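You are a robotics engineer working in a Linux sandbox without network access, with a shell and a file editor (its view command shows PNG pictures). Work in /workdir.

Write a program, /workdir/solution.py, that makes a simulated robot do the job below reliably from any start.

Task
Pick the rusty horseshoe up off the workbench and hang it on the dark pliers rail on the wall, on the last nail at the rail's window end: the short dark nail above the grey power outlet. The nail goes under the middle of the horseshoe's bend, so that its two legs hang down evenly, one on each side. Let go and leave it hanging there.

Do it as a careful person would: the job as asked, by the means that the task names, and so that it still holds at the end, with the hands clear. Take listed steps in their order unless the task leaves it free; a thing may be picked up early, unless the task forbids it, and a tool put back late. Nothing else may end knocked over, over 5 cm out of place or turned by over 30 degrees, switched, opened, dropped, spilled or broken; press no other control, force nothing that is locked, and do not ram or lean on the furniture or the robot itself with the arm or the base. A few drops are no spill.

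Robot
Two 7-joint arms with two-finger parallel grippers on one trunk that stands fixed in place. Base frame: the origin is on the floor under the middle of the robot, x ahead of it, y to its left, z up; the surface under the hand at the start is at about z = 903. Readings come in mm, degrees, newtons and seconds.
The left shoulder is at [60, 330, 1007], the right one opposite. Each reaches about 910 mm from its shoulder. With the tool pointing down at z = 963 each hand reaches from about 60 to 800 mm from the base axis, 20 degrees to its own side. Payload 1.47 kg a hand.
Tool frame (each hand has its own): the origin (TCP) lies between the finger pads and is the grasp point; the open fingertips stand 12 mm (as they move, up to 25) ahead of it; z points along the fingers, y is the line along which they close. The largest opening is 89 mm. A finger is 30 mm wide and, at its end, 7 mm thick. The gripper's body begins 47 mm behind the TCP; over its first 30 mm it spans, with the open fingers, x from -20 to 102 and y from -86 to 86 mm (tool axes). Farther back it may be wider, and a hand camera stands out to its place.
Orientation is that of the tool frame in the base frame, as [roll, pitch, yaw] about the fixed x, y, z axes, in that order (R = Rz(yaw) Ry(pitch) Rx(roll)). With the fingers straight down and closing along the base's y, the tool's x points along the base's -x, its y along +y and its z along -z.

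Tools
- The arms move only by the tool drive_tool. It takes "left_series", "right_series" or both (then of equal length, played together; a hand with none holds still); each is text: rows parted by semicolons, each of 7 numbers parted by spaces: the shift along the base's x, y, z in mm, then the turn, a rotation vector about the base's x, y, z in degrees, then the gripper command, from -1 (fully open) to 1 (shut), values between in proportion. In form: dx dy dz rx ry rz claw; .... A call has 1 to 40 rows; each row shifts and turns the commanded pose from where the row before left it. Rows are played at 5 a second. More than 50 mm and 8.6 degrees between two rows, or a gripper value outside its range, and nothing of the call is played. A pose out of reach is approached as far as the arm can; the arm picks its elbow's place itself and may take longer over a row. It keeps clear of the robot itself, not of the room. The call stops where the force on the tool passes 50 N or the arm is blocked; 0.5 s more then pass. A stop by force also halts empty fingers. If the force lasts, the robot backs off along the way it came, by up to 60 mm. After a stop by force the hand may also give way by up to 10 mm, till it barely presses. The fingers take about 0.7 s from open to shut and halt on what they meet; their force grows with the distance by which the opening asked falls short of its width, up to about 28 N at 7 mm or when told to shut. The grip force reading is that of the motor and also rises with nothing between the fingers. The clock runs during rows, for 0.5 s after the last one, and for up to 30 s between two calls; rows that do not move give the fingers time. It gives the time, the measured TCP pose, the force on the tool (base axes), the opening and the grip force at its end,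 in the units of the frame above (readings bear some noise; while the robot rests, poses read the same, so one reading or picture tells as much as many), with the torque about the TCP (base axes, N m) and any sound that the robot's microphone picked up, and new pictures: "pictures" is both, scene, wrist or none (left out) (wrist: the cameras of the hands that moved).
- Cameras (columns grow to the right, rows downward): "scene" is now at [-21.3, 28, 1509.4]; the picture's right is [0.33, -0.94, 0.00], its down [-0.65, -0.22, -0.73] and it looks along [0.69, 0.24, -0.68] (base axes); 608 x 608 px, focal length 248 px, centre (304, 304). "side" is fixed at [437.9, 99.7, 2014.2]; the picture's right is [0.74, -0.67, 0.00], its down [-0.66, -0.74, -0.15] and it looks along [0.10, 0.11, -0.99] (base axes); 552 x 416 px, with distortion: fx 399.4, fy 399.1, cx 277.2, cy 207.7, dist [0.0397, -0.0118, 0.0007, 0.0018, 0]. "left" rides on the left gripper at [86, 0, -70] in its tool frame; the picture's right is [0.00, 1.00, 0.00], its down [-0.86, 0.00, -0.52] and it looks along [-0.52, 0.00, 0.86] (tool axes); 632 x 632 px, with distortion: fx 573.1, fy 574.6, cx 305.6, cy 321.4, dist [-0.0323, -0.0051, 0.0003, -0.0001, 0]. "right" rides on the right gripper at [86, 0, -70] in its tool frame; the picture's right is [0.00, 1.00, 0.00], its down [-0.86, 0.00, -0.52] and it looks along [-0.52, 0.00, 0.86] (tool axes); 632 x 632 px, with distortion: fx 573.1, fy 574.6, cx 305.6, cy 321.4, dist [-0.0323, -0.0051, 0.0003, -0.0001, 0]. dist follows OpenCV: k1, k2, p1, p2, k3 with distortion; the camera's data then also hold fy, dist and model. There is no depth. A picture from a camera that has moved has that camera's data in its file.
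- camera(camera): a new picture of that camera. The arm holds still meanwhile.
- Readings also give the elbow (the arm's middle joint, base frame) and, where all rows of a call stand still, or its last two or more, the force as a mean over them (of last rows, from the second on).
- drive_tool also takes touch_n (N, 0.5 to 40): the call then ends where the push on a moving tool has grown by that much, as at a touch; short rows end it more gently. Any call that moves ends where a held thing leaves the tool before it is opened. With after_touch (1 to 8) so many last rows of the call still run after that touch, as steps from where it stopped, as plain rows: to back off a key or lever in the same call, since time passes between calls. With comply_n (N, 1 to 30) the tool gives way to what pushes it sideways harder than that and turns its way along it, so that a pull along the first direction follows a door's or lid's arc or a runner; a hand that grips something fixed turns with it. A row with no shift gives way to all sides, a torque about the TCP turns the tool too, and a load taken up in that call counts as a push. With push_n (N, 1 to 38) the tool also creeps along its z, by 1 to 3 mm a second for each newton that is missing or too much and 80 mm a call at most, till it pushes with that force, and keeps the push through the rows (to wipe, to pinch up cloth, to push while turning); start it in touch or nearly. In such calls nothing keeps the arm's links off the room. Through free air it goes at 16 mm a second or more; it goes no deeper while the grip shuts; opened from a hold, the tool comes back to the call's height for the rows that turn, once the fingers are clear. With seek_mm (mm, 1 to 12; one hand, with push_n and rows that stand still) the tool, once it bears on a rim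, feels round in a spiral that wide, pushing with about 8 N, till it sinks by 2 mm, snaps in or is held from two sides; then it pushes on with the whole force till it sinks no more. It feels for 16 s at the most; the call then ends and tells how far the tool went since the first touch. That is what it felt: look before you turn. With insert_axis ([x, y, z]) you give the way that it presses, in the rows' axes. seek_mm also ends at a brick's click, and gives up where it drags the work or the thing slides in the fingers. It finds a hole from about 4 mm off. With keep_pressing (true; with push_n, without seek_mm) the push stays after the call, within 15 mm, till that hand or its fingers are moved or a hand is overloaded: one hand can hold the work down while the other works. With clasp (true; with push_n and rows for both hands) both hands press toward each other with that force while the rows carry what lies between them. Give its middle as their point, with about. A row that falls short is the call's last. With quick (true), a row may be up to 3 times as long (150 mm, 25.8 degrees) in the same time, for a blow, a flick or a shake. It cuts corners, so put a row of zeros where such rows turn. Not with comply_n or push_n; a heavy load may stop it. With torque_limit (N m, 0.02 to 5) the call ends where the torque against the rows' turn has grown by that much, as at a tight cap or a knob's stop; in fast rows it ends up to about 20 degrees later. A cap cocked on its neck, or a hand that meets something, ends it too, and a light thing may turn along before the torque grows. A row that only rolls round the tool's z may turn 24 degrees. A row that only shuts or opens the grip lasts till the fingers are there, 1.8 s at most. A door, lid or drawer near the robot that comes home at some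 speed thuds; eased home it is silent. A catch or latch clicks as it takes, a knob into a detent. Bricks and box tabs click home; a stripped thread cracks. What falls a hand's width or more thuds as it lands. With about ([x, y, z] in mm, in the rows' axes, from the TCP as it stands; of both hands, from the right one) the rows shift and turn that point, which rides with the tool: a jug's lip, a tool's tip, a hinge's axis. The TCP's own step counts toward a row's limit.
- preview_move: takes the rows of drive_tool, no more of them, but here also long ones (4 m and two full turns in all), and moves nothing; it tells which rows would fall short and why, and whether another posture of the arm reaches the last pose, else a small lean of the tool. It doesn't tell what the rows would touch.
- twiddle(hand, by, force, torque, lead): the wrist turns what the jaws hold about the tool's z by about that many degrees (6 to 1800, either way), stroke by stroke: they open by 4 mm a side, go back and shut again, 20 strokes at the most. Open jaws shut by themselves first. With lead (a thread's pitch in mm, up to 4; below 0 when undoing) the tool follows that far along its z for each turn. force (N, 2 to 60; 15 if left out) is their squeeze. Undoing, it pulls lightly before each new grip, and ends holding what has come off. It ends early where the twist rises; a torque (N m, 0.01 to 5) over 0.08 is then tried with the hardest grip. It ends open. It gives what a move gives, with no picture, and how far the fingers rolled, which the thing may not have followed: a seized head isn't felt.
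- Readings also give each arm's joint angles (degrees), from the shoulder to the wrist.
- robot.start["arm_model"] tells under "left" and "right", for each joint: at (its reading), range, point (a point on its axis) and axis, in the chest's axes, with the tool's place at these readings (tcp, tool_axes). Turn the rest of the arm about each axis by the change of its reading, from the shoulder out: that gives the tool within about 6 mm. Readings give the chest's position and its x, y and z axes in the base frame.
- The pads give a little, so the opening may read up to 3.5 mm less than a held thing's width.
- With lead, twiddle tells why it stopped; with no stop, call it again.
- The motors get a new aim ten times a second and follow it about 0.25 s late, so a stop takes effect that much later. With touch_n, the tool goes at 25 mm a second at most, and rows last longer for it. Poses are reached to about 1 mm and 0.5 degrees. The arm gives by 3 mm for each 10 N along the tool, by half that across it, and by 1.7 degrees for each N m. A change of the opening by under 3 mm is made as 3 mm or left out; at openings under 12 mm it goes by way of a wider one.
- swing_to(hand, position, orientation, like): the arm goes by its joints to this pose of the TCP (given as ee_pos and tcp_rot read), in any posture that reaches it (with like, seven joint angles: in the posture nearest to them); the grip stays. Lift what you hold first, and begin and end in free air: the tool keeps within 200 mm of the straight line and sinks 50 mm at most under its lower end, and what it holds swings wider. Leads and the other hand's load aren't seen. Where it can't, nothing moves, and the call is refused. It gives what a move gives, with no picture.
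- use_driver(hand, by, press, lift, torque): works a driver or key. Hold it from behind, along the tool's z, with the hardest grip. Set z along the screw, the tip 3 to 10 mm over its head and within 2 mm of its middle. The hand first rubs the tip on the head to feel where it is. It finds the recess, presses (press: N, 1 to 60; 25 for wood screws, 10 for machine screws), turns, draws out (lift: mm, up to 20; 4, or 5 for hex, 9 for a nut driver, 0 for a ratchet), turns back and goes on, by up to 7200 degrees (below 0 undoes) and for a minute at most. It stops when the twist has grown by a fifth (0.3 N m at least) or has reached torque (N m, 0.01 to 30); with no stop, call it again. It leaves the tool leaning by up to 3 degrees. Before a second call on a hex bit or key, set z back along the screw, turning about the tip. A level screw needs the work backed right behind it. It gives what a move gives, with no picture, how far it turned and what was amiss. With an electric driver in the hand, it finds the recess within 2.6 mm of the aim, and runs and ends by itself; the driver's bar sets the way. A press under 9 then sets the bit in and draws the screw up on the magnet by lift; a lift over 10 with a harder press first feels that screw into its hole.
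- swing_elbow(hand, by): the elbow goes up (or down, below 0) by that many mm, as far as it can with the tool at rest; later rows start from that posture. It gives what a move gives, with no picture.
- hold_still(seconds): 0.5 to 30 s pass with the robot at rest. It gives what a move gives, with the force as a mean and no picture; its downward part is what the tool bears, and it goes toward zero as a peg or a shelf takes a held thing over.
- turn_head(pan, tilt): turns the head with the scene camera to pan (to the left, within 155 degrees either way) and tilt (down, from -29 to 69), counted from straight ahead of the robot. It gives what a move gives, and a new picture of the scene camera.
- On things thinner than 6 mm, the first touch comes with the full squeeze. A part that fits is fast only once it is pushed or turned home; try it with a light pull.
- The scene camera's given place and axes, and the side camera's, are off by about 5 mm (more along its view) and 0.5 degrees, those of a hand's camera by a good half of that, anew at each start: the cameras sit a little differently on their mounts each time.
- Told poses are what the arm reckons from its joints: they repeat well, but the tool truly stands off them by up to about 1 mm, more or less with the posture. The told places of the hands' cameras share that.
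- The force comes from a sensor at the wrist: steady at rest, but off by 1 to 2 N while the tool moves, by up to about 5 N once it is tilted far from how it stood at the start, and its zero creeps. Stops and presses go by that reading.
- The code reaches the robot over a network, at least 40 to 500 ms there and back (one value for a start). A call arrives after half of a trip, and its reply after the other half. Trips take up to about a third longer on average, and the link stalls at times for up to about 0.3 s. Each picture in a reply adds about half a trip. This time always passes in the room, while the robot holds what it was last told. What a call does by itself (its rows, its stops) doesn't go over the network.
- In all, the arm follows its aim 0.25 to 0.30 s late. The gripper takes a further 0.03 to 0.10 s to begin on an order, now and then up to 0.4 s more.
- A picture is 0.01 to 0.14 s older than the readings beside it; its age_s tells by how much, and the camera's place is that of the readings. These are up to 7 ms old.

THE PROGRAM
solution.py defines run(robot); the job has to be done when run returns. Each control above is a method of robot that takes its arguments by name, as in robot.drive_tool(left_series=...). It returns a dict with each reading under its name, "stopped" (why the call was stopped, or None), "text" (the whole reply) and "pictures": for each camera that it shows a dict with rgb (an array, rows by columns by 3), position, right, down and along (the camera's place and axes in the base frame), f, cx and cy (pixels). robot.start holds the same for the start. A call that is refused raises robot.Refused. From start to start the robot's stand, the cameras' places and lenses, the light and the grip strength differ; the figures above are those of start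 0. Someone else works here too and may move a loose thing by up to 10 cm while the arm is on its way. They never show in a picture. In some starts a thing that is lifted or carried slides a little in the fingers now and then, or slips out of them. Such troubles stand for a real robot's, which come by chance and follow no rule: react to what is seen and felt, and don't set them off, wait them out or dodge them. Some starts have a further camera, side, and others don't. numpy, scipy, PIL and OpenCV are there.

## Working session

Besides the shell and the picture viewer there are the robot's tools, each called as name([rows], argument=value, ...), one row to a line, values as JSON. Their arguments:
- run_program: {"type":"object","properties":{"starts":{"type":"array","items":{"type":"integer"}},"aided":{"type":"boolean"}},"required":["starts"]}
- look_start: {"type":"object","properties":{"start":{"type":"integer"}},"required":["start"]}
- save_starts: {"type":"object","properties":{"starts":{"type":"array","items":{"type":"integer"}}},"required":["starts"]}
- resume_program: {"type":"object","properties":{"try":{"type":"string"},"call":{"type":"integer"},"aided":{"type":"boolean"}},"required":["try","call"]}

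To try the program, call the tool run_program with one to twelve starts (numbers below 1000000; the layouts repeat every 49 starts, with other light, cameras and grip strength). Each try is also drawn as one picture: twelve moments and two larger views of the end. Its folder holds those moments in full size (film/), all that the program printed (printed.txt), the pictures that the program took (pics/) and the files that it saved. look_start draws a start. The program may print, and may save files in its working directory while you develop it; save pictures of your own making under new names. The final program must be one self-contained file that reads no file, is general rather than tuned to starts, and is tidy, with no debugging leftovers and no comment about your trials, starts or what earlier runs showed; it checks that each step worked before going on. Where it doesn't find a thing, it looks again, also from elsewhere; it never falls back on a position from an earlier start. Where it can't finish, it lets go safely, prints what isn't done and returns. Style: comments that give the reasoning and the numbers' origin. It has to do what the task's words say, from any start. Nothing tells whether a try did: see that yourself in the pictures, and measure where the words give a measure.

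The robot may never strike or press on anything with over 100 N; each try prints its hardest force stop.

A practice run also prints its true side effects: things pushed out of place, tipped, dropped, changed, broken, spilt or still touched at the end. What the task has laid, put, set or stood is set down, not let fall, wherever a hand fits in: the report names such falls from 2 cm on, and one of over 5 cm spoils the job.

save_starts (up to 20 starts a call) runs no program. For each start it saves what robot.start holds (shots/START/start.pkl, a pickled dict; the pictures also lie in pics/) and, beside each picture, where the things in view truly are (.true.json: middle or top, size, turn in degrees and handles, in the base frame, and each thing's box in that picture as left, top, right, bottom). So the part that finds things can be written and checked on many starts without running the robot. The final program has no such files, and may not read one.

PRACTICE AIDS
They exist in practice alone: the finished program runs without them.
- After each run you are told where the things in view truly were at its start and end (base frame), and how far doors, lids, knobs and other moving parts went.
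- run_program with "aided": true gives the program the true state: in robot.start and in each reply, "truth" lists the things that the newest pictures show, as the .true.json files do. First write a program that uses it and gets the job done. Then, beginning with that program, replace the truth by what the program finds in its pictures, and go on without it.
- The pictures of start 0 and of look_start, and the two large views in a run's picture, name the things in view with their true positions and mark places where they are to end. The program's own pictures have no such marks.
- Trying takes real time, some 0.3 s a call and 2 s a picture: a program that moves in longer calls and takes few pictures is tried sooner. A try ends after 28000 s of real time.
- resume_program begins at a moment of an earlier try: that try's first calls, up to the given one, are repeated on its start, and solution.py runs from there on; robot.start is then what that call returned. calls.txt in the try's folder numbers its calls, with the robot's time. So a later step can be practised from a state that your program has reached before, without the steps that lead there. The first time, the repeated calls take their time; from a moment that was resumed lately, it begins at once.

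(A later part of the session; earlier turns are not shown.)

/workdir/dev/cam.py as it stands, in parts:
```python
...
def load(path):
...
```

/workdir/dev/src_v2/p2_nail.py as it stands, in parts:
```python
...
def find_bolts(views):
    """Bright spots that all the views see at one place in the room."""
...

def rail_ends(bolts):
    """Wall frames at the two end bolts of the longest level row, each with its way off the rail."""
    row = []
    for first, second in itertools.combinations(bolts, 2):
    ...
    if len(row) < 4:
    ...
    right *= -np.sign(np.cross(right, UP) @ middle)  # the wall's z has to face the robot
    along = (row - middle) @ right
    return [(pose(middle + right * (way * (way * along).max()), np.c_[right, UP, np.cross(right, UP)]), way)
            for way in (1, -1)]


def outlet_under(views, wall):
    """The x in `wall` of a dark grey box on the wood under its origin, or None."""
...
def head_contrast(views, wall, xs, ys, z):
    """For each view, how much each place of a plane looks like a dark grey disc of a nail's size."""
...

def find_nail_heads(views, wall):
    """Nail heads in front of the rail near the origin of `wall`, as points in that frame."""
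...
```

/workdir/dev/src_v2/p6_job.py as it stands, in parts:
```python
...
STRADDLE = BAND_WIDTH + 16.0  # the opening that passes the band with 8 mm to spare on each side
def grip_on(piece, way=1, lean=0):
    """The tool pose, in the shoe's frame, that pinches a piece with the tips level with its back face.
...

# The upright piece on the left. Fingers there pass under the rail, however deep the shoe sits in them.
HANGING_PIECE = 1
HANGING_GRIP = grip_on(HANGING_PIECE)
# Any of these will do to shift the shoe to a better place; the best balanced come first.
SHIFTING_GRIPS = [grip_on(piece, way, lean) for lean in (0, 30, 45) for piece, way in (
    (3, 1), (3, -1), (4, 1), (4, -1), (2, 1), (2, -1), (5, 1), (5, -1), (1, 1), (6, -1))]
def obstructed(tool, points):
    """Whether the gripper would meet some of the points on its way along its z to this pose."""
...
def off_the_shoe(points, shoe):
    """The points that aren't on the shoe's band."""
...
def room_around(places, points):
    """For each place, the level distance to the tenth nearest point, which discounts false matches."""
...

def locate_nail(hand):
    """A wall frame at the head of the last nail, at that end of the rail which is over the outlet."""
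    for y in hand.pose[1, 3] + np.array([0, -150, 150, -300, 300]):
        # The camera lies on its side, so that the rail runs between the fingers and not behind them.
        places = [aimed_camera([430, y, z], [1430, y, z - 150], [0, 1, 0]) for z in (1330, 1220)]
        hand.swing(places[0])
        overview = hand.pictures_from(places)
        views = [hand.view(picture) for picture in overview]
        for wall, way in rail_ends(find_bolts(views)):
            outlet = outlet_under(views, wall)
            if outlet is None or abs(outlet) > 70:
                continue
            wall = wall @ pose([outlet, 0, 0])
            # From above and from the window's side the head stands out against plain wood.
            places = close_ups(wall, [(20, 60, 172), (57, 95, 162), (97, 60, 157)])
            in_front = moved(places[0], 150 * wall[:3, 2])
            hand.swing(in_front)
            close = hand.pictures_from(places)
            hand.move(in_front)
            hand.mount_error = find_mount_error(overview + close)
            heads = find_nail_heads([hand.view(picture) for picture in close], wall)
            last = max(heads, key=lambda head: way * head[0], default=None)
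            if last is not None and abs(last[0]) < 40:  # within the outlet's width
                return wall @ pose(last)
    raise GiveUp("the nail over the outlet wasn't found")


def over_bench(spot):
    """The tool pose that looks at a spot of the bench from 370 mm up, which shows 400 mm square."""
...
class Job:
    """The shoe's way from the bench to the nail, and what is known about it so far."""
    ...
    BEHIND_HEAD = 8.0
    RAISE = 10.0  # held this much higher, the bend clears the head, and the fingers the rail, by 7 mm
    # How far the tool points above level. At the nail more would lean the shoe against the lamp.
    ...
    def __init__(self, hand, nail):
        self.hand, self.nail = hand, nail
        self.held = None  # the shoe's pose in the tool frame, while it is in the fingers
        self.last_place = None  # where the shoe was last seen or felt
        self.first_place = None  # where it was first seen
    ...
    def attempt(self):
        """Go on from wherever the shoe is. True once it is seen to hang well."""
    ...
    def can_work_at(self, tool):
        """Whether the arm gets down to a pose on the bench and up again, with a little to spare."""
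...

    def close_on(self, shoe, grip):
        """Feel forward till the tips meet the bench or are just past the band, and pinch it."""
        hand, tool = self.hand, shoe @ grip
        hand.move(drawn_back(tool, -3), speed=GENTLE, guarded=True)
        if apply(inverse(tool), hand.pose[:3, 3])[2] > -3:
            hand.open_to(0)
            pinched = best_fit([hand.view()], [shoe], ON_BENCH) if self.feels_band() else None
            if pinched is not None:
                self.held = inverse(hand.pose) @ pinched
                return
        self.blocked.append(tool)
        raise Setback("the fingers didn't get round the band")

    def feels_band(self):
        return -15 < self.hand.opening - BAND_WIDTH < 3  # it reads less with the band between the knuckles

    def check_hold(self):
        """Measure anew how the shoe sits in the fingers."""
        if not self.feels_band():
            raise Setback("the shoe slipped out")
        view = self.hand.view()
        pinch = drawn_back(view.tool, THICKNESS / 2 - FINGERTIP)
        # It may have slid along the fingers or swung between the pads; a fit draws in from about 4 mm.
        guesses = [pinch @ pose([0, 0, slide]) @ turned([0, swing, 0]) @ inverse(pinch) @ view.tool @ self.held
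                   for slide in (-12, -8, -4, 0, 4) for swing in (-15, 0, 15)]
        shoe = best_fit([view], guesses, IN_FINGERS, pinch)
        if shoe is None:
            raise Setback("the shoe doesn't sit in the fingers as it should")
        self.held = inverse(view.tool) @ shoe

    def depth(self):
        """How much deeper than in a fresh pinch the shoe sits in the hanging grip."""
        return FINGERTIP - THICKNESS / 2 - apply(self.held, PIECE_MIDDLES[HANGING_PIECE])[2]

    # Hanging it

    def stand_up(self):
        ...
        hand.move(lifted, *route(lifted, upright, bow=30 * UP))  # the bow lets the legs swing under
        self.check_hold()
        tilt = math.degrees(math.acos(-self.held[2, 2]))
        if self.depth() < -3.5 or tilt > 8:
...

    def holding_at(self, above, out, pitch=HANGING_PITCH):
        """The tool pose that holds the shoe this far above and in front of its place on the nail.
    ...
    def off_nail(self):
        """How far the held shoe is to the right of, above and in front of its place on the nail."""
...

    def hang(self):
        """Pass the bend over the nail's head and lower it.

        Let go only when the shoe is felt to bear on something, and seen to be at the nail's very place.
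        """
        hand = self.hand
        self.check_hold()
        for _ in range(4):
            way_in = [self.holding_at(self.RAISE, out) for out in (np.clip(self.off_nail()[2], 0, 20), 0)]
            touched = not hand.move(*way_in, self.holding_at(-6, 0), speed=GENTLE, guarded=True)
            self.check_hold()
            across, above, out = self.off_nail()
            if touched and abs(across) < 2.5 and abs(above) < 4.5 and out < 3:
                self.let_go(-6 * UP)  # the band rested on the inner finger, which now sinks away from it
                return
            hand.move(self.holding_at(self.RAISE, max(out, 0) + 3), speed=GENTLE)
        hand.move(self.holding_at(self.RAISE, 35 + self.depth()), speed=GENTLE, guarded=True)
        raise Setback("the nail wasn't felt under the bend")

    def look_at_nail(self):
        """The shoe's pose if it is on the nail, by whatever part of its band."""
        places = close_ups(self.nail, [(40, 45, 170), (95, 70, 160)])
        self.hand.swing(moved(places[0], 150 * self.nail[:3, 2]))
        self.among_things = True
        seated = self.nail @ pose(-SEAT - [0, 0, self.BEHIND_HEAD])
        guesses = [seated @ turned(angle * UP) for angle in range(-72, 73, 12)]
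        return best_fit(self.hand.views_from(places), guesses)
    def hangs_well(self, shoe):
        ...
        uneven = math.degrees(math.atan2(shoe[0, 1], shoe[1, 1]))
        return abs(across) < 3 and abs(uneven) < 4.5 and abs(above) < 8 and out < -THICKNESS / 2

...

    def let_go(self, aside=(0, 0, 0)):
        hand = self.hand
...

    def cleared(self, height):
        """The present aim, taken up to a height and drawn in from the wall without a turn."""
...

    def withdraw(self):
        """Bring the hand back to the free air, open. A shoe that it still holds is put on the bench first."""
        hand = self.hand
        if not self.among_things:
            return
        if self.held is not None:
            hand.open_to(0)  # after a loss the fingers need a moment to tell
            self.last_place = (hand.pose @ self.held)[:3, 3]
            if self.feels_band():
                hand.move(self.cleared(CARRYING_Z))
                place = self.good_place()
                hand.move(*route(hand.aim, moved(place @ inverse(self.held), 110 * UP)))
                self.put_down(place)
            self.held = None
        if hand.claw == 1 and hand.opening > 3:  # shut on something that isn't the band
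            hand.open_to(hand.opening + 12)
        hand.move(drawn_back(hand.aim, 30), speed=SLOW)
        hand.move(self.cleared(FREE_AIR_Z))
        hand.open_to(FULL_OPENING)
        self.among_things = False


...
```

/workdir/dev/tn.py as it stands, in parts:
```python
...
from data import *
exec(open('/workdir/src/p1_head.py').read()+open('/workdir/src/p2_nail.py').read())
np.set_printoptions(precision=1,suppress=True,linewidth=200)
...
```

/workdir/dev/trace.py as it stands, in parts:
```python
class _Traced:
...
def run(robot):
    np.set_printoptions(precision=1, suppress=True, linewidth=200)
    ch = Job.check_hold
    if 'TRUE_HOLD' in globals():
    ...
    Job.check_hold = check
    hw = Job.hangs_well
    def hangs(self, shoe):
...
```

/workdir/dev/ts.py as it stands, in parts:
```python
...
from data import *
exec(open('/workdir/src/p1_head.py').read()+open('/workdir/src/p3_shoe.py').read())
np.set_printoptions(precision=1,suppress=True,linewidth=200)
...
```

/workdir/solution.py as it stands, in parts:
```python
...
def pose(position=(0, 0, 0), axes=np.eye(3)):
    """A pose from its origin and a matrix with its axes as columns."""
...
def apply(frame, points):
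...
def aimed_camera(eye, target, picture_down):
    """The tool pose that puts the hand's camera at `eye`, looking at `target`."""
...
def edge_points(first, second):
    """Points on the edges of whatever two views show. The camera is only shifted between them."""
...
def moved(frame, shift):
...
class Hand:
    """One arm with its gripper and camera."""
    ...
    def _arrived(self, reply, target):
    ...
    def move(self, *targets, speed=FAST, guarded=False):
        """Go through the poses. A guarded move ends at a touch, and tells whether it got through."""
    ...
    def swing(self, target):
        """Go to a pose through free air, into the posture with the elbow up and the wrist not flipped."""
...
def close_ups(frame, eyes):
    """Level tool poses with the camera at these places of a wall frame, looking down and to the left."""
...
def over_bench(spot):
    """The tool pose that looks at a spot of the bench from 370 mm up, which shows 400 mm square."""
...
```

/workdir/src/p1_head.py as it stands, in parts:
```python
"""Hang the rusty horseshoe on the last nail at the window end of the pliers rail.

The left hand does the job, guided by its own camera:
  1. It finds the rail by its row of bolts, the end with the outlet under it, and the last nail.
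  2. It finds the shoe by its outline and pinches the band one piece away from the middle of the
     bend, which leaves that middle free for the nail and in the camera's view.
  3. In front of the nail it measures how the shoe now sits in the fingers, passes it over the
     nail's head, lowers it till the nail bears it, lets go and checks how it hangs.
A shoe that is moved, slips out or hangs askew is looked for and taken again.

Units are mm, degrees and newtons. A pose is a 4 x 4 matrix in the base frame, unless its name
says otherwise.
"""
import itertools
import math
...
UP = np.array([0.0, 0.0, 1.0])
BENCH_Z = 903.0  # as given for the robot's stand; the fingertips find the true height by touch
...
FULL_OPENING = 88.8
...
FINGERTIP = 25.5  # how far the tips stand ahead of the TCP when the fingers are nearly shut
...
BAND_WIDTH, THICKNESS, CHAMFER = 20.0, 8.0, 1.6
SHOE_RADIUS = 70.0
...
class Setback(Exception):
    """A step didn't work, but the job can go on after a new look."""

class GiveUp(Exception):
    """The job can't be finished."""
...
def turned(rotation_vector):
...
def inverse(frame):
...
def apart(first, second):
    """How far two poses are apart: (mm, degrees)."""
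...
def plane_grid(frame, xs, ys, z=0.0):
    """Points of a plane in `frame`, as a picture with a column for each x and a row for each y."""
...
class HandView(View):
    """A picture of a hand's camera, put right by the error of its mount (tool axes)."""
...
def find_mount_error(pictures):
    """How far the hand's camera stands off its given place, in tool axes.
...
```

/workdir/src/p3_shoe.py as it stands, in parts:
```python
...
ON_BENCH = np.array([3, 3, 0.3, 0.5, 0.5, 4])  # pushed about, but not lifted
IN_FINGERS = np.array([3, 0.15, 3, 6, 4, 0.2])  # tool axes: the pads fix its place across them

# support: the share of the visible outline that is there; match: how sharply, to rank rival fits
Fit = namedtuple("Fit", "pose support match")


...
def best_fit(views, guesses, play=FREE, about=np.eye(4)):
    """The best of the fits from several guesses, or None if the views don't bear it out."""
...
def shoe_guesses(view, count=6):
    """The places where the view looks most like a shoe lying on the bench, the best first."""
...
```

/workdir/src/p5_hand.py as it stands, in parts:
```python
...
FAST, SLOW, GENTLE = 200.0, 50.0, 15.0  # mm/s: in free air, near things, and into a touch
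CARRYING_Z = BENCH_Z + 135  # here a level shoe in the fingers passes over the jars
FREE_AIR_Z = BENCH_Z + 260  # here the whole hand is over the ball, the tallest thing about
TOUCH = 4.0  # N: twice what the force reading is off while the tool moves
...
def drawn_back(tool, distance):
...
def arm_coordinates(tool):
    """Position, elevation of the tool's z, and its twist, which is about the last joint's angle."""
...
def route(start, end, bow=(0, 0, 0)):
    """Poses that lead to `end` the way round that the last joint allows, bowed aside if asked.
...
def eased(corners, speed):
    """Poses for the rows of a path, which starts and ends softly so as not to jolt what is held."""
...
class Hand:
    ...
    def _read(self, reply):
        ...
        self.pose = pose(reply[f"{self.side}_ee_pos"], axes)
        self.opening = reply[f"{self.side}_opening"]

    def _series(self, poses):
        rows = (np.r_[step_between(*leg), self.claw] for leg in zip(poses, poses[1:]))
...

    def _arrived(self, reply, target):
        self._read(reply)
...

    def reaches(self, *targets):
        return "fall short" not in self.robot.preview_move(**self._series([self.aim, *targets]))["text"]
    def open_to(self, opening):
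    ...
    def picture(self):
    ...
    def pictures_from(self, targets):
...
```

```bash
cd /workdir; python3 -c "
import json
for r in ('019_start3','019_start0'):
  for e in json.load(open(f'runs/{r}/log.json'))[:100]:
    if e['q'] and ('locate' in e['where'] or 'look_at' in e['where'] or 'hang' in e['where']) and e['n']<(50 if r[-1]=='3' else 100): print(r,e['n'],e['where'],e['q'],e['p'],e['rot'])
"; ls runs/019_start3/pics | sed -n 1,30p | tr '\n' ' '; cat runs/019_start3/pics/011_left.json
```

```text
019_start3 2 swing<locate_nail [-85.2, -14.8, 45.3, 106.7, -85.0, -72.6, 0.0] [533.4, 319.1, 1314.2] [-97.1, -4.2, -120.6]
019_start3 3 locate_nail [-85.2, -14.7, 45.3, 106.6, -85.1, -72.5, 0.1] [533.6, 319.0, 1314.3] [-97.1, -4.2, -120.6]
019_start3 5 locate_nail [-84.5, -13.2, 48.8, 128.4, -77.1, -72.4, -23.8] [533.0, 319.1, 1204.7] [-97.2, -4.5, -121.1]
019_start3 7 swing<locate_nail [-89.0, -38.8, 70.1, 136.6, -26.4, -49.2, 26.5] [630.3, 288.7, 1196.6] [-90.5, -60.0, -90.1]
019_start3 8 locate_nail [-127.7, -41.5, 104.4, 102.8, -23.2, -40.0, 29.7] [780.5, 288.2, 1196.6] [-90.4, -60.0, -90.1]
019_start3 10 locate_nail [-125.4, -39.0, 105.3, 97.0, -25.7, -31.7, 30.7] [789.6, 251.3, 1231.9] [-90.4, -59.9, -90.1]
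019_start3 12 locate_nail [-121.0, -46.6, 103.0, 98.4, -17.4, -32.0, 30.6] [794.4, 211.6, 1197.0] [-90.4, -59.9, -90.1]
019_start3 14 locate_nail [-88.5, -38.1, 70.3, 136.9, -25.5, -49.0, 25.1] [630.3, 288.6, 1196.1] [-90.4, -59.9, -90.1]
019_start3 36 hang [-0.7, 41.7, 4.9, 80.8, 1.5, -35.7, -1.8] [866.0, 302.2, 1163.4] [40.4, -85.7, 137.6]
019_start3 38 let_go<hang [-0.5, 41.6, 4.7, 80.7, 1.6, -35.2, -2.2] [866.7, 301.2, 1163.3] [37.9, -86.2, 140.0]
019_start3 39 let_go<hang [-1.8, 28.3, 5.3, 104.6, 1.0, -45.8, -0.9] [790.9, 304.2, 1152.9] [38.1, -86.3, 139.9]
019_start3 43 swing<look_at_nail [6.4, -3.0, 10.0, 139.3, 21.6, -48.4, -44.4] [622.8, 252.4, 1181.6] [-89.8, -59.8, -90.6]
019_start3 44 look_at_nail [6.0, 22.1, 7.0, 106.0, 19.1, -40.2, -47.6] [772.4, 252.3, 1181.8] [-89.9, -59.9, -90.5]
019_start3 46 look_at_nail [17.1, 24.9, 3.2, 96.0, 34.4, -36.6, -60.4] [782.4, 197.7, 1207.3] [-89.8, -60.0, -90.4]
019_start0 2 swing<locate_nail [-86.5, -15.7, 46.5, 106.8, -84.4, -73.1, 0.7] [533.6, 314.0, 1314.5] [-97.2, -4.5, -120.8]
019_start0 3 locate_nail [-86.5, -15.7, 46.5, 106.7, -84.5, -73.1, 0.7] [533.6, 314.0, 1314.6] [-97.2, -4.5, -120.8]
019_start0 5 locate_nail [-84.9, -14.5, 49.4, 129.2, -75.9, -72.6, -23.7] [532.9, 313.8, 1204.3] [-97.1, -4.5, -120.9]
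019_start0 7 swing<locate_nail [-90.6, -39.2, 72.2, 134.5, -25.1, -47.3, 26.7] [641.6, 286.4, 1199.6] [-90.5, -59.9, -89.2]
019_start0 8 locate_nail [-129.2, -42.8, 105.2, 99.6, -23.2, -37.8, 31.0] [792.1, 286.4, 1200.4] [-90.3, -59.8, -89.4]
019_start0 10 locate_nail [-127.7, -40.1, 106.8, 93.4, -26.1, -29.3, 32.0] [801.6, 250.0, 1235.6] [-90.3, -59.8, -89.3]
019_start0 12 locate_nail [-123.1, -47.9, 103.9, 94.7, -17.8, -29.6, 32.1] [806.5, 210.1, 1199.9] [-90.3, -59.8, -89.3]
019_start0 14 locate_nail [-90.1, -38.3, 72.4, 134.7, -24.1, -47.0, 25.0] [641.5, 286.9, 1199.3] [-90.3, -59.8, -89.3]
019_start0 80 hang [0.2, 41.7, 3.1, 80.8, 1.2, -35.9, -0.4] [866.0, 304.4, 1162.1] [38.8, -85.7, 139.4]
019_start0 82 let_go<hang [0.4, 41.8, 3.0, 80.7, 1.4, -35.9, -0.5] [866.7, 303.2, 1162.1] [38.1, -85.7, 140.1]
019_start0 83 let_go<hang [-0.5, 28.8, 3.4, 104.4, 0.9, -46.5, 0.3] [791.4, 306.6, 1151.4] [38.0, -85.7, 140.3]
019_start0 87 swing<look_at_nail [7.6, -3.5, 10.1, 138.8, 24.4, -47.6, -46.5] [621.9, 250.8, 1185.8] [-90.4, -59.8, -89.6]
019_start0 88 look_at_nail [9.5, 21.6, 3.4, 105.8, 20.5, -39.2, -47.5] [772.0, 251.9, 1186.2] [-90.4, -59.8, -89.5]
019_start0 90 look_at_nail [20.5, 24.8, -0.7, 95.3, 36.2, -35.4, -60.6] [782.4, 196.6, 1210.8] [-90.4, -59.8, -89.5]
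000_left.json 000_left.png 000_right.json 000_right.png 000_scene.json 000_scene.png 000_side.json 000_side.png 005_left.json 005_left.png 007_left.json 007_left.png 011_left.json 011_left.png 013_left.json 013_left.png 016_left.json 016_left.png 020_left.json 020_left.png 022_left.json 022_left.png 024_left.json 024_left.png 027_left.json 027_left.png 030_left.json 030_left.png 034_left.json 034_left.png {"position": [710.8, 245.2, 1271.3], "right": [-0.0092, -0.8653, -0.5011], "down": [-0.5166, 0.4332, -0.7385], "along": [0.8562, 0.2521, -0.451], "f": 573.1, "cx": 305.6, "cy": 321.4, "fy": 574.6, "dist": [-0.0323, -0.0051, 0.0003, -0.0001, 0], "model": "radial", "age_s": 0.139}
```

```bash
cd /workdir; cat > dev/sw.py <<'E'

def run(robot):
    idle = Hand(robot, "right"); idle.move(pose([300, -280, idle.pose[2, 3]], idle.pose[:3, :3]))
    hand = Hand(robot, 'left')
    def q(tag): print(tag, robot.hold_still(seconds=0.5)['left_joint angles'])
    def raw(T, like):
        r = robot.swing_to(hand='left', position=T[:3,3].tolist(), orientation=Rotation.from_matrix(T[:3,:3]).as_euler('xyz',degrees=True).tolist(), like=like); hand._arrived(r, T)
    for ny in (250, 150):
        wall = pose([894, ny+14, 1214.5], np.array([[0,-1,0],[0,0,1],[-1,0,0.]]).T)
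        ov = [aimed_camera([430, ny+25, z], [1430, ny+25, z - 150], [0, 1, 0]) for z in (1330, 1220)]
        places = close_ups(wall, [(20, 60, 172), (57, 95, 162), (97, 60, 157)]); front = moved(places[0], 150 * wall[:3, 2])
        hand.swing(ov[0]); hand.move(ov[1]); q('overview')
        hand.swing(front); q(' direct'); hand.swing(front); q(' twice')
        raw(front, [6,-3,10,139,21,-48,-44]); q(' exact like')
        hand.swing(ov[0]); hand.move(ov[1]); q('overview')
        hand.swing(over_bench(apply(wall, [0,0,520]))); q(' bench'); hand.swing(front); q(' then front')
        hand.move(*places); q('  close'); hand.move(front)
E
cat src/p*.py dev/sw.py > solution.py
```

```text
(no output)
```

run_program(starts=[3], aided=true)

```text
start 3: the program ran to its end; ended at 76 s after 39 calls; force stops 0; side effects: none; picture: runs/023_start3/film.png
truly, at the start (base frame, mm): horseshoe middle [365.0, 198.0, 907.0], turned -90.0 degrees; pincers nail top [884.0, 250.0, 1215.0], turned -90.0 degrees; jar lid middle [558.0, -91.0, 999.0], turned -90.0 degrees; rivet box middle [344.0, 33.0, 922.0], turned -94.0 degrees; jar middle [558.0, -91.0, 953.0], turned -90.0 degrees; flashlight button middle [534.0, 105.0, 953.0], slid to -0.0 (shut 0.0, open 3.0); jar lid middle [638.0, -16.0, 974.0], turned -90.0 degrees; flashlight middle [526.0, 72.0, 927.0], turned -104.0 degrees; rubber glove middle [382.0, 400.0, 915.0]; jar middle [638.0, -16.0, 940.0], turned -90.0 degrees
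truly, at the end (base frame, mm): horseshoe middle [365.0, 198.0, 907.0], turned -90.0 degrees; pincers nail top [884.0, 250.0, 1215.0], turned -90.0 degrees; work lamp middle [912.0, 165.0, 1209.0], turned -90.0 degrees; flashlight button middle [534.0, 105.0, 953.0], slid to -0.0 (shut 0.0, open 3.0); jar lid middle [638.0, -16.0, 974.0], turned -90.0 degrees; flashlight middle [526.0, 72.0, 927.0], turned -104.0 degrees; combination pliers middle [890.0, 407.0, 1175.0], turned 77.0 degrees; jar middle [638.0, -16.0, 940.0], turned -90.0 degrees; purple pliers jaw middle [890.0, 427.0, 1170.0], turned to 0.0 degrees (shut 0.0, open 28.0); jar lid middle [558.0, -91.0, 999.0], turned -90.0 degrees; rubber glove middle [602.0, 429.0, 916.0]; soccer ball middle [825.0, 461.0, 1001.0], turned -70.0 degrees; jar middle [558.0, -91.0, 953.0], turned -90.0 degrees; slip-joint pliers middle [890.0, 492.0, 1173.0], turned 77.0 degrees; wooden dowel middle [688.0, 446.0, 909.0], turned -94.0 degrees; parts packet middle [936.0, 265.0, 1462.0], turned 90.0 degrees
truly, parts that move: flashlight button slides from 0 (shut) to 3 (open) mm: -0 at the start, -0 to -0 on the way, -0 at the end; purple pliers jaw turns from 0 (shut) to 28 (open) degrees: 0 at the start, 0 to 0 on the way, 0 at the end; third grey pliers jaw turns from 0 (shut) to 28 (open) degrees: 0 at the start, 0 to 0 on the way, 0 at the end
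overview [-84.2, -14.4, 49.0, 129.0, -76.2, -72.3, -23.8]
 direct [-91.1, -38.5, 72.7, 134.4, -24.8, -48.0, 25.7]
 twice [5.8, -3.0, 3.6, 136.1, 13.7, -44.0, -39.8]
 exact like [5.8, -3.0, 3.6, 136.1, 13.7, -44.1, -39.8]
overview [57.5, -56.3, -45.1, 146.7, 36.5, -3.0, -158.4]
 bench [11.4, -58.3, 0.2, 137.6, 0.4, 70.7, -0.3]
 then front [114.7, -48.2, -73.4, 128.5, 35.6, -65.0, -104.3]
  close [158.3, -52.7, -103.9, 80.8, 35.3, -52.9, -113.7]
overview [68.6, -47.2, -42.4, 149.7, 25.6, -19.4, -138.7]
 direct [41.4, 3.2, -13.8, 127.3, 39.1, -47.2, -58.2]
 twice [41.4, 3.2, -13.8, 127.3, 39.1, -47.2, -58.2]
 exact like [26.0, 3.2, 2.1, 127.1, 39.5, -47.7, -59.3]
overview [68.3, -47.0, -41.9, 149.3, 27.0, -18.8, -139.8]
 bench [30.9, -53.8, -1.6, 136.8, -2.4, 65.9, 2.1]
 then front [-41.3, 50.5, 100.0, 118.7, 36.6, -77.3, -108.8]
  close [-0.8, 59.2, 74.3, 60.9, 35.9, -56.6, -123.1]
```

```bash
cd /workdir; python3 - <<'E'
def sub(path, old, new):
    s=open(path).read(); assert s.count(old)==1,(path,old,s.count(old)); open(path,'w').write(s.replace(old,new))
def between(path, a, b, new):
    s=open(path).read(); i=s.index(a); j=s.index(b,i); open(path,'w').write(s[:i]+new+s[j:])

p='src/p1_head.py'
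between(p,'"""Hang the rusty','import itertools','''"""Hang the rusty horseshoe on the last nail at the window end of the pliers rail.

The left hand does the job, guided by its own camera:
  1. It finds the rail by its row of bolts, the end with the outlet under it, and the nail there.
  2. It finds the shoe by its outline, pinches the left leg and tips the shoe upright.
  3. In front of the nail it measures how the shoe now sits in the fingers, passes the bend over
     the nail's head, lowers it till the nail bears it, lets go and checks how it hangs.
A shoe that is moved, slips out, slides too far or hangs askew is looked for and taken again.

Units are mm, degrees and newtons. A pose is a 4 x 4 matrix in the base frame, unless its name
says otherwise.
"""
import contextlib
''')
sub(p,'''class GiveUp(Exception):''','''class OutOfReach(Setback):
    """The arm fell short of a pose without meeting anything."""


class GiveUp(Exception):''')

p='src/p2_nail.py'
between(p,'def rail_ends(bolts):','    row = []','''def rail_ends(bolts):
    """Wall frames at the two end bolts of the longest level row."""
''')
sub(p,'''    along = (row - middle) @ right
    return [(pose(middle + right * (way * (way * along).max()), np.c_[right, UP, np.cross(right, UP)]), way)
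            for way in (1, -1)]''','''    along = (row - middle) @ right
    return [pose(middle + right * end, np.c_[right, UP, np.cross(right, UP)]) for end in (along.max(), along.min())]''')
s=open(p).read(); i=s.index('def find_nail_heads')
open(p,'w').write(s[:i]+'''def find_nail_head(views, wall):
    """The head of the nail that stands out of the rail near the origin of `wall`, in that frame, or None."""
    def best_place(xs, ys, zs):
        score = np.array([head_contrast(views, wall, xs, ys, z) for z in zs])
        score = (score.mean(1) + score.min(1)) / 2  # only at its true depth do all views agree
        k, j, i = np.unravel_index(score.argmax(), score.shape)
        return np.array([xs[i], ys[j], zs[k]]), score.max()

    # Over the outlet's width and the rail's height; `wall` may be 12 mm off in depth.
    (x, y, z), _ = best_place(np.arange(-45, 45, 0.5), np.arange(-14, 14, 0.5), np.arange(6, 40, 1.0))
    fine = np.arange(-7, 7, 0.2)
    head, score = best_place(x + fine, y + fine, z + np.arange(-1.5, 1.6, 0.25))
    return head if score > 0.2 else None
''')

p='src/p3_shoe.py'
between(p,'IN_FINGERS =','\n\n# support','''# In tool axes: the pads fix its place across them, and the bend rests on the inner finger's edge.
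IN_FINGERS = np.array([1.5, 0.3, 6, 2, 1.5, 0.3])''')

p='src/p5_hand.py'
sub(p,'''        self.opening = reply[f"{self.side}_opening"]
''','''        self.opening = reply[f"{self.side}_opening"]
        self.joints = reply[f"{self.side}_joint angles"]
''')
between(p,'    def _arrived','    def reaches','''    def _is_at(self, target):
        shift, turn = apart(self.pose, target)
        return shift < 5 and turn < 3

    def _arrived(self, reply, target):
        self._read(reply)
        arrived = not reply["stopped"] and self._is_at(target)
        self.aim = target if arrived else self.pose  # the robot too goes on from where it stopped
        return arrived

    def move(self, *targets, speed=FAST, guarded=False):
        """Go through the poses. A guarded move ends at a touch, and tells whether it got through."""
        path = eased([self.aim, *targets], speed)
        for first in range(0, len(path) - 1, 40):
            part = path[first:first + 41]
            reply = self.robot.drive_tool(**self._series(part), **({"touch_n": TOUCH} if guarded else {}))
            if not self._arrived(reply, part[-1]):
                if not reply["stopped"]:
                    raise OutOfReach("a pose was out of reach")
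                if not guarded:
                    raise Setback(reply["stopped"])
                return False
        return True

    def travel(self, target):
        """Take the empty hand to a pose through free air, ending with the elbow up and the wrist not flipped.

        The arm's errors change with its posture, so all looking and hanging is done in this one.
        """
        with contextlib.suppress(OutOfReach):  # from an awkward posture only a swing gets there
            self.move(*route(self.aim, target))
        angles = Rotation.from_matrix(target[:3, :3]).as_euler("xyz", degrees=True)
        elevation, twist = arm_coordinates(target)[3:]
        for _ in range(2):
            if self._is_at(target) and abs(self.joints[2]) < 35 and abs(self.joints[4]) < 90:
                return
            reply = self.robot.swing_to(hand=self.side, position=target[:3, 3].tolist(), orientation=angles.tolist(),
                                        like=[0, 0, 0, 120, 0, -30 - elevation, twist])
            if not self._arrived(reply, target):
                raise Setback(reply["stopped"] or "a pose was out of reach")

''')

p='src/p6_job.py'
sub(p,'''HANGING_GRIP = grip_on(HANGING_PIECE)
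''','''HANGING_GRIP = grip_on(HANGING_PIECE)
PINCH = HANGING_GRIP @ pose([0, 0, FINGERTIP - THICKNESS / 2])  # the middle of that piece, with the tool's axes
''')
sub(p,'''# The upright piece on the left.''','''def rolled(tool, angle):
    """The pose that leans sideways, about the fingertips."""
    return tool @ pose([0, 0, FINGERTIP]) @ turned([angle, 0, 0]) @ pose([0, 0, -FINGERTIP])


# The upright piece on the left.''')
between(p,'def locate_nail','def over_bench','''def locate_nail(hand):
    """A wall frame at the head of the last nail, at that end of the rail which is over the outlet."""
    for y in hand.pose[1, 3] + np.array([0, -150, 150, -300, 300]):
        # The camera lies on its side, so that the rail runs between the fingers and not behind them.
        places = [aimed_camera([430, y, z], [1430, y, z - 150], [0, 1, 0]) for z in (1330, 1220)]
        hand.travel(places[0])
        overview = [hand.picture()] + hand.pictures_from(places[1:])
        views = [hand.view(picture) for picture in overview]
        for wall in rail_ends(find_bolts(views)):
            outlet = outlet_under(views, wall)
            if outlet is None or abs(outlet) > 70:
                continue
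            wall = wall @ pose([outlet, 0, 0])
            # From above and from the window's side the head stands out against plain wood.
            places = close_ups(wall, [(20, 60, 172), (57, 95, 162), (97, 60, 157)])
            in_front = moved(places[0], 150 * wall[:3, 2])
            hand.travel(in_front)
            close = hand.pictures_from(places)
            hand.move(in_front)
            hand.mount_error = find_mount_error(overview + close)
            head = find_nail_head([hand.view(picture) for picture in close], wall)
            if head is not None:
                return wall @ pose(head)
    raise GiveUp("the nail over the outlet wasn't found")


''')
s=open(p).read().replace('hand.swing(','hand.travel('); open(p,'w').write(s)
sub(p,'RAISE = 10.0  # held this much higher, the bend clears the head, and the fingers the rail, by 7 mm','RAISE = 13.0  # held this much higher, the bend clears the head by 10 mm and the fingers stay under the rail')
sub(p,'''        self.held = None  # the shoe's pose in the tool frame, while it is in the fingers
''','''        self.grip = None  # the grip that the shoe was last taken in
        self.held = None  # the shoe's pose in the tool frame, while it is in the fingers
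''')
between(p,'    def close_on','    # Hanging it','''    def close_on(self, shoe, grip):
        """Feel forward till the tips meet the bench or are just past the band, and pinch it."""
        hand, tool = self.hand, shoe @ grip
        hand.move(drawn_back(tool, -3), speed=GENTLE, guarded=True)
        if apply(inverse(tool), hand.pose[:3, 3])[2] > -3:
            hand.open_to(0)
            pinched = best_fit([hand.view()], [shoe], ON_BENCH) if self.pads_on_band() else None
            if pinched is not None:
                self.grip, self.held = grip, inverse(hand.pose) @ pinched
                return
        self.blocked.append(tool)
        raise Setback("the fingers didn't get round the band")

    def pads_on_band(self):
        return abs(self.hand.opening - BAND_WIDTH) < 2

    def depth(self):
        """How much deeper than in a fresh pinch the shoe sits in the hanging grip."""
        return FINGERTIP - THICKNESS / 2 - (self.held @ PINCH)[2, 3]

    def measure_hold(self):
        """See anew how the shoe sits in the hanging grip. True if it is safely between the pads."""
        shoe = None
        if self.pads_on_band():
            view = self.hand.view()
            # It may have slid anywhere along the pads, 37 mm long; a fit draws in from about 4 mm.
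            guesses = [drawn_back(view.tool, depth - self.depth()) @ self.held for depth in range(-4, 33, 4)]
            shoe = best_fit([view], guesses, IN_FINGERS, PINCH)
        if shoe is None:  # if it is there at all, it has slid in behind the pads, against the gripper's body
            self.held = pose([0, 0, -FINGERTIP - 47]) @ inverse(HANGING_GRIP)
            return False
        self.held = inverse(view.tool) @ shoe
        # At 3 mm out, the tips hold only half of the flat between the band's chamfers.
        return -3 < self.depth() < 32 and -self.held[2, 2] > math.cos(math.radians(8))

''')
between(p,'        self.check_hold()\n        tilt','    def holding_at','''        if not self.measure_hold():
            raise Setback("the shoe has slid too far in the fingers to be carried")

''')
between(p,'    def hang(self):','    def look_at_nail','''    def hang(self):
        """Pass the bend over the nail's head and lower it.

        Let go only when the shoe is felt to bear on something, and seen to be at the nail's very place.
        """
        hand = self.hand
        for _ in range(4):
            if not self.measure_hold():
                break
            way_in = [self.holding_at(self.RAISE, out) for out in (np.clip(self.off_nail()[2], 0, 20), 0)]
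            if not hand.move(*way_in, speed=GENTLE, guarded=True):
                hand.move(drawn_back(hand.aim, 1.5))  # so that it doesn't rub on the way down
            raised = hand.aim
            touched = not hand.move(moved(raised, -(self.RAISE + 8) * UP), speed=GENTLE, guarded=True)
            if touched and self.measure_hold() and self.at_nail():
                self.let_go(moved(hand.aim, -6 * UP))  # the band rested on the inner finger, which sinks away
                return
            hand.move(raised, speed=GENTLE)
        hand.move(drawn_back(hand.aim, 30), speed=GENTLE, guarded=True)
        raise Setback("the shoe wasn't felt and seen to rest on the nail")

    def at_nail(self):
        across, above, out = self.off_nail()
        return abs(across) < 3 and abs(above) < 6 and out < 3

''')
sub(p,'abs(above) < 8 and out','abs(above) < 6 and out')
between(p,'    def let_go','    def cleared','''    def let_go(self, free):
        """Open the fingers, move them to a pose where they no longer touch the shoe, and draw them out."""
        hand = self.hand
        self.last_place, self.held = (hand.pose @ self.held)[:3, 3], None
        hand.open_to(STRADDLE - 2)
        hand.move(free, drawn_back(free, 75), speed=SLOW)

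    def lay_down(self):
        """Lay the held shoe on the bench.

        Where it has slid up the fingers, their tips would keep it off the bench. The tool then leans
        till the shoe's far side, 120 mm off, comes down with them.
        """
        hand = self.hand
        hand.move(self.cleared(CARRYING_Z))
        depth = self.depth() if self.grip is HANGING_GRIP else 0
        lean = math.atan2(1.3 * depth, 120) if depth > 8 else 0  # with a third more for the shoe's own slant
        # The lower finger needs room to open.
        grip = moved(rolled(self.grip, math.degrees(lean)), (STRADDLE / 2 + 13) * math.sin(lean) * UP)
        tool = self.good_place(grip) @ grip
        hand.move(*route(hand.aim, moved(tool, 110 * UP)))
        hand.move(moved(tool, (25 + 120 * math.sin(lean)) * UP), speed=SLOW)
        hand.move(moved(tool, -4 * UP), speed=GENTLE, guarded=True)
        self.let_go(rolled(hand.aim, -math.degrees(lean)))

    def good_place(self, grip):
        """A clear place near the shoe's first, to lay it in this grip and then take it for hanging."""
        # Only spots farther from the robot are sure to be on the bench.
        spots = plane_grid(pose(self.first_place), np.arange(0, 81, 20), np.arange(-60, 61, 20)).reshape(-1, 3)
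        room = room_around(spots, self.clutter).clip(max=SHOE_RADIUS + 30)
        for x, y, _ in spots[np.argsort(-room, kind="stable")]:
            places = [pose([x, y, BENCH_Z + THICKNESS / 2]) @ turned(angle * UP) for angle in range(0, 360, 20)]
            for place in sorted(places, key=lambda place: abs(arm_coordinates(place @ grip)[4])):
                laying, taking = place @ grip, place @ HANGING_GRIP
                if (abs(arm_coordinates(taking)[4]) < 150 and not obstructed(taking, self.clutter)
                        and not obstructed(laying, self.clutter) and self.can_work_at(laying)):
                    return place
        return self.lay_at  # back where it was taken from

''')
between(p,'    def withdraw','def run(robot)','''    def withdraw(self):
        """Bring the hand back to the free air, open. A shoe that it still holds is laid on the bench first."""
        hand = self.hand
        if not self.among_things:
            return
        if self.held is not None:
            hand.open_to(0)  # after a loss the fingers need a moment to tell
            self.last_place = (hand.pose @ self.held)[:3, 3]
            if hand.opening > 3:
                self.lay_down()
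            self.held = None
        if hand.claw == 1 and hand.opening > 3:  # shut on something that isn't the band
            hand.open_to(hand.opening + 12)
        with contextlib.suppress(OutOfReach):  # as far as the arm gets is far enough
            hand.move(drawn_back(hand.aim, 30), speed=SLOW)
            hand.move(self.cleared(FREE_AIR_Z))
        hand.open_to(FULL_OPENING)
        self.among_things = False


''')

p='dev/trace.py'
between(p,'    ch = Job.check_hold','    hw = Job','''    mh = Job.measure_hold
    def check(self):
        ok = mh(self); h = T.L[-1]['h'] if T.L[-1]['call'] == 'camera' else None
        err = self.held[:3, 3] - apply(inverse(self.hand.pose), h['centre']) if h else ''
        print(f'   [{T.n}] hold {"ok" if ok else "BAD"} op {self.hand.opening} d {self.depth():.1f} t {math.degrees(math.acos(min(1,-self.held[2,2]))):.0f}', self.off_nail() if self.off_nail()[2] < 25 else '', 'err', err)
        return ok
    Job.measure_hold = check
    ln = locate_nail
    def locate(hand):
        n = ln(hand); print(f'   [{T.n}] nail', n[:3, 3], 'q', np.round(hand.joints)); return n
    globals()['locate_nail'] = locate
''')
E
cat > dev/res.py <<'E'

def run(robot):
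    import sys, glob, json; sys.path.insert(0, '/workdir/dev')
    from data import load
    hand = Hand(robot, 'left'); hand.claw = 1.0; hand.mount_error = np.array([-0.6, -2.8, 1.8])
    nail = pose([872.3, 150, 1214.5], np.array([[0,-1,0],[0,0,1],[-1,0,0.]]).T)
    job = Job(hand, nail); job.among_things = True
    job.grip = HANGING_GRIP; job.held = inverse(HANGING_GRIP)
    V = [HandView(load(f), 88.8, hand.mount_error) for f in sorted(glob.glob('/workdir/runs/021_start7/pics/*_left.png'))[7:10]]
    shoe = best_fit(V, shoe_guesses(V[1])); points = np.r_[edge_points(V[1], V[0]), edge_points(V[1], V[2])]
    job.clutter = off_the_shoe(points[points[:, 2] > BENCH_Z + 12], shoe); job.first_place = shoe[:3, 3]; job.lay_at = shoe
    lg = Job.let_go
    def let_go(self, free):
        hand.picture(); hand.open_to(STRADDLE - 2); hand.picture(); lg(self, free); hand.picture()
    Job.let_go = let_go
    try: job.hang()
    except Setback as s: print(s)
    job.withdraw()
    Job.let_go = lg
    for _ in range(6):
        try:
            if job.attempt(): break
        except Setback as s: print(s)
    job.withdraw()
E
cat src/p*.py dev/res.py dev/trace.py > solution.py; python3 -m pyflakes solution.py 2>/dev/null | head; python3 -c "import ast;ast.parse(open('solution.py').read())"; cat dev/data.py
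```

```text
import json,glob,sys
sys.path.insert(0,'/workdir/dev')
from cam import load
def shots(run):
    L=json.load(open(f'/workdir/runs/{run}/log.json')); F=sorted(glob.glob(f'/workdir/runs/{run}/pics/*_left.png'))[1:]
    for e,f in zip(L,F): e['file']=f
    return L
```

resume_program(try="021_start7", call=86, aided=true)

```text
start 7: the program ran to its end; ended at 203 s after 21 calls; force stops 0; side effects: none; picture: runs/024_start7/film.png
truly, at the start (base frame, mm): horseshoe middle [365.0, 98.0, 907.0], turned -90.0 degrees; pincers nail top [884.0, 150.0, 1215.0], turned -90.0 degrees; rivet box middle [344.0, -67.0, 922.0], turned -94.0 degrees; rubber glove middle [382.0, 300.0, 915.0]; flashlight button middle [534.0, 5.0, 953.0], slid to -0.0 (shut 0.0, open 3.0); jar lid middle [558.0, -191.0, 999.0], turned -90.0 degrees; flashlight middle [526.0, -28.0, 927.0], turned -104.0 degrees; jar middle [558.0, -191.0, 953.0], turned -90.0 degrees
truly, at the end (base frame, mm): horseshoe middle [878.0, 150.0, 1171.0], turned 25.0 degrees; pincers nail top [884.0, 150.0, 1215.0], turned -90.0 degrees; flashlight button middle [534.0, 5.0, 953.0], slid to -0.0 (shut 0.0, open 3.0); flashlight middle [526.0, -28.0, 927.0], turned -104.0 degrees; rubber glove middle [602.0, 329.0, 916.0]; rubber glove middle [382.0, 300.0, 915.0]; combination pliers middle [890.0, 307.0, 1175.0], turned 77.0 degrees; wooden dowel middle [688.0, 346.0, 909.0], turned -94.0 degrees; jar lid middle [638.0, -116.0, 974.0], turned -90.0 degrees; purple pliers jaw middle [890.0, 327.0, 1170.0], turned to 0.0 degrees (shut 0.0, open 28.0); work lamp middle [912.0, 65.0, 1209.0], turned -90.0 degrees; jar lid middle [558.0, -191.0, 999.0], turned -90.0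 degrees; soccer ball middle [825.0, 361.0, 1001.0], turned -70.0 degrees; jar middle [638.0, -116.0, 940.0], turned -90.0 degrees; slip-joint pliers middle [890.0, 392.0, 1173.0], turned 77.0 degrees; rivet box middle [344.0, -67.0, 922.0], turned -94.0 degrees
truly, parts that move: flashlight button slides from 0 (shut) to 3 (open) mm: -0 at the start, -0 to -0 on the way, -0 at the end; purple pliers jaw turns from 0 (shut) to 28 (open) degrees: 0 at the start, 0 to 0 on the way, 0 at the end; third grey pliers jaw turns from 0 (shut) to 28 (open) degrees: 0 at the start, 0 to 0 on the way, 0 at the end; second red pliers jaw turns from 0 (shut) to 28 (open) degrees: 0.2 at the start, 0.2 to 0.2 on the way, 0.2 at the end
   [1] hold ok op 19.2 d 31.6 t 3  err [-0.7 -1.3  1.8]
   [4] hold ok op 19.2 d 31.3 t 2 [ 0.2 -0.6 -0.5] err [ 0.  -1.4  1.2]
   [18] hangs [ 0.  -0.3 -6.4] -0.8
```

```bash
cd /workdir; tail -22 runs/022_start7/calls.txt | head -9; ls runs/022_start7
```

```text
84 160.4 s drive_tool
85 160.7 s camera
86 163.4 s drive_tool
87 164.9 s drive_tool
88 165.2 s camera
89 167.2 s drive_tool
90 167.6 s camera
91 169.8 s drive_tool
92 170.0 s camera
calls.txt
film
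film.png
log.json
pics
printed.txt
solution.py
```

resume_program(try="022_start7", call=91, aided=true)

```text
start 7: the program crashed; ended at 170 s after 0 calls; force stops 0; side effects: horseshoe is still touched; picture: runs/025_start7/film.png
truly, at the start (base frame, mm): horseshoe middle [365.0, 98.0, 907.0], turned -90.0 degrees; pincers nail top [884.0, 150.0, 1215.0], turned -90.0 degrees; rivet box middle [344.0, -67.0, 922.0], turned -94.0 degrees; rubber glove middle [382.0, 300.0, 915.0]; flashlight button middle [534.0, 5.0, 953.0], slid to -0.0 (shut 0.0, open 3.0); jar lid middle [558.0, -191.0, 999.0], turned -90.0 degrees; flashlight middle [526.0, -28.0, 927.0], turned -104.0 degrees; jar middle [558.0, -191.0, 953.0], turned -90.0 degrees
truly, at the end (base frame, mm): horseshoe middle [768.0, 152.0, 1184.0], turned 166.0 degrees; pincers nail top [884.0, 150.0, 1215.0], turned -90.0 degrees; combination pliers middle [890.0, 307.0, 1175.0], turned 77.0 degrees; purple pliers jaw middle [890.0, 327.0, 1170.0], turned to 0.0 degrees (shut 0.0, open 28.0); work lamp middle [912.0, 65.0, 1209.0], turned -90.0 degrees; slip-joint pliers middle [890.0, 392.0, 1173.0], turned 77.0 degrees; third grey pliers jaw middle [890.0, 412.0, 1170.0], turned to 0.0 degrees (shut 0.0, open 28.0); soccer ball middle [825.0, 361.0, 1001.0], turned -70.0 degrees; screwdriver middle [915.0, 450.0, 1230.0], turned 90.0 degrees; parts packet middle [936.0, 165.0, 1462.0], turned 90.0 degrees; bit holder middle [921.0, 350.0, 1426.0], turned -90.0 degrees; flat-nose pliers middle [890.0, 498.0, 1183.0], turned -75.0 degrees; second red pliers jaw middle [890.0, 516.0, 1182.0], turned to 0.2 degrees (shut 0.0, open 28.0); wooden dowel middle [688.0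, 346.0, 909.0], turned -94.0 degrees; rubber glove middle [602.0, 329.0, 916.0]; awl middle [915.0, 560.0, 1230.0], turned 90.0 degrees
truly, parts that move: flashlight button slides from 0 (shut) to 3 (open) mm: -0 at the start, -0 to -0 on the way, -0 at the end; purple pliers jaw turns from 0 (shut) to 28 (open) degrees: 0 at the start, 0 to 0 on the way, 0 at the end; third grey pliers jaw turns from 0 (shut) to 28 (open) degrees: 0 at the start, 0 to 0 on the way, 0 at the end; second red pliers jaw turns from 0 (shut) to 28 (open) degrees: 0.2 at the start, 0.2 to 0.2 on the way, 0.2 at the end
Traceback (most recent call last):
  File "solution.py", line 1108, in run
    _inner(T)
    ~~~~~~^^^
  File "solution.py", line 1054, in run
    try: job.hang()
         ~~~~~~~~^^
  File "solution.py", line 911, in hang
    if not self.measure_hold():
           ~~~~~~~~~~~~~~~~~^^
  File "solution.py", line 1089, in check
    ok = mh(self); h = T.L[-1]['h'] if T.L[-1]['call'] == 'camera' else None
                                       ~~~^^^^
IndexError: list index out of range
```

```bash
cd /workdir; sed -i "s/if T.L\[-1\]\['call'\] == 'camera' else None/if T.L and T.L[-1]['call'] == 'camera' else None/" dev/trace.py; cat src/p*.py dev/res.py dev/trace.py > solution.py
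```

```text
(no output)
```

resume_program(try="022_start7", call=91, aided=true)

```text
start 7: the program ran to its end; ended at 310 s after 75 calls; force stops 0; side effects: none; picture: runs/026_start7/film.png
truly, at the start (base frame, mm): horseshoe middle [365.0, 98.0, 907.0], turned -90.0 degrees; pincers nail top [884.0, 150.0, 1215.0], turned -90.0 degrees; rivet box middle [344.0, -67.0, 922.0], turned -94.0 degrees; rubber glove middle [382.0, 300.0, 915.0]; flashlight button middle [534.0, 5.0, 953.0], slid to -0.0 (shut 0.0, open 3.0); jar lid middle [558.0, -191.0, 999.0], turned -90.0 degrees; flashlight middle [526.0, -28.0, 927.0], turned -104.0 degrees; jar middle [558.0, -191.0, 953.0], turned -90.0 degrees
truly, at the end (base frame, mm): horseshoe middle [881.0, 150.0, 1171.0], turned 35.0 degrees; pincers nail top [884.0, 150.0, 1215.0], turned -90.0 degrees; flashlight button middle [534.0, 5.0, 953.0], slid to -0.0 (shut 0.0, open 3.0); flashlight middle [526.0, -28.0, 927.0], turned -104.0 degrees; rubber glove middle [602.0, 329.0, 916.0]; rubber glove middle [382.0, 300.0, 915.0]; combination pliers middle [890.0, 307.0, 1175.0], turned 77.0 degrees; jar lid middle [638.0, -116.0, 974.0], turned -90.0 degrees; wooden dowel middle [688.0, 346.0, 909.0], turned -94.0 degrees; purple pliers jaw middle [890.0, 327.0, 1170.0], turned to 0.0 degrees (shut 0.0, open 28.0); work lamp middle [912.0, 65.0, 1209.0], turned -90.0 degrees; jar lid middle [558.0, -191.0, 999.0], turned -90.0 degrees; soccer ball middle [825.0, 361.0, 1001.0], turned -70.0 degrees; jar middle [638.0, -116.0, 940.0], turned -90.0 degrees; rivet box middle [344.0, -67.0, 922.0], turned -94.0 degrees; slip-joint pliers middle [890.0, 392.0, 1173.0], turned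 77.0 degrees
truly, parts that move: flashlight button slides from 0 (shut) to 3 (open) mm: -0 at the start, -0 to -0 on the way, -0 at the end; purple pliers jaw turns from 0 (shut) to 28 (open) degrees: 0 at the start, 0 to 0 on the way, 0 at the end; third grey pliers jaw turns from 0 (shut) to 28 (open) degrees: 0 at the start, 0 to 0 on the way, 0 at the end; second red pliers jaw turns from 0 (shut) to 28 (open) degrees: 0.2 at the start, 0.2 to 0.2 on the way, 0.2 at the end; started nail slides from 0 (shut) to 22 (open) mm: 0 at the start, 0 to 0 on the way, 0 at the end
   [0] hold BAD op 12.5 d 72.5 t 0  err 
the shoe wasn't felt and seen to rest on the nail
   [24] shoe at [422.2 105.2 906.8] yaw -32 tilt 1 grip hang
stopped in row 6 (left hand): the held thing left the tool; the commanded pose is now the measured one
   [46] shoe at [432.8 110.7 906.8] yaw -35 tilt 0 grip hang
   [57] hold ok op 20.0 d 0.2 t 1  err [ 0.8 -0.7 -1.2]
   [59] hold ok op 20.0 d 4.6 t 1  err [ 1.2 -1.3 -1.2]
   [62] hold ok op 20.0 d 2.7 t 0 [-2.4 -0.2 -3.7] err [-0.7 -0.4  1.2]
   [72] hangs [-0.2 -0.7 -8.8] -0.6
```

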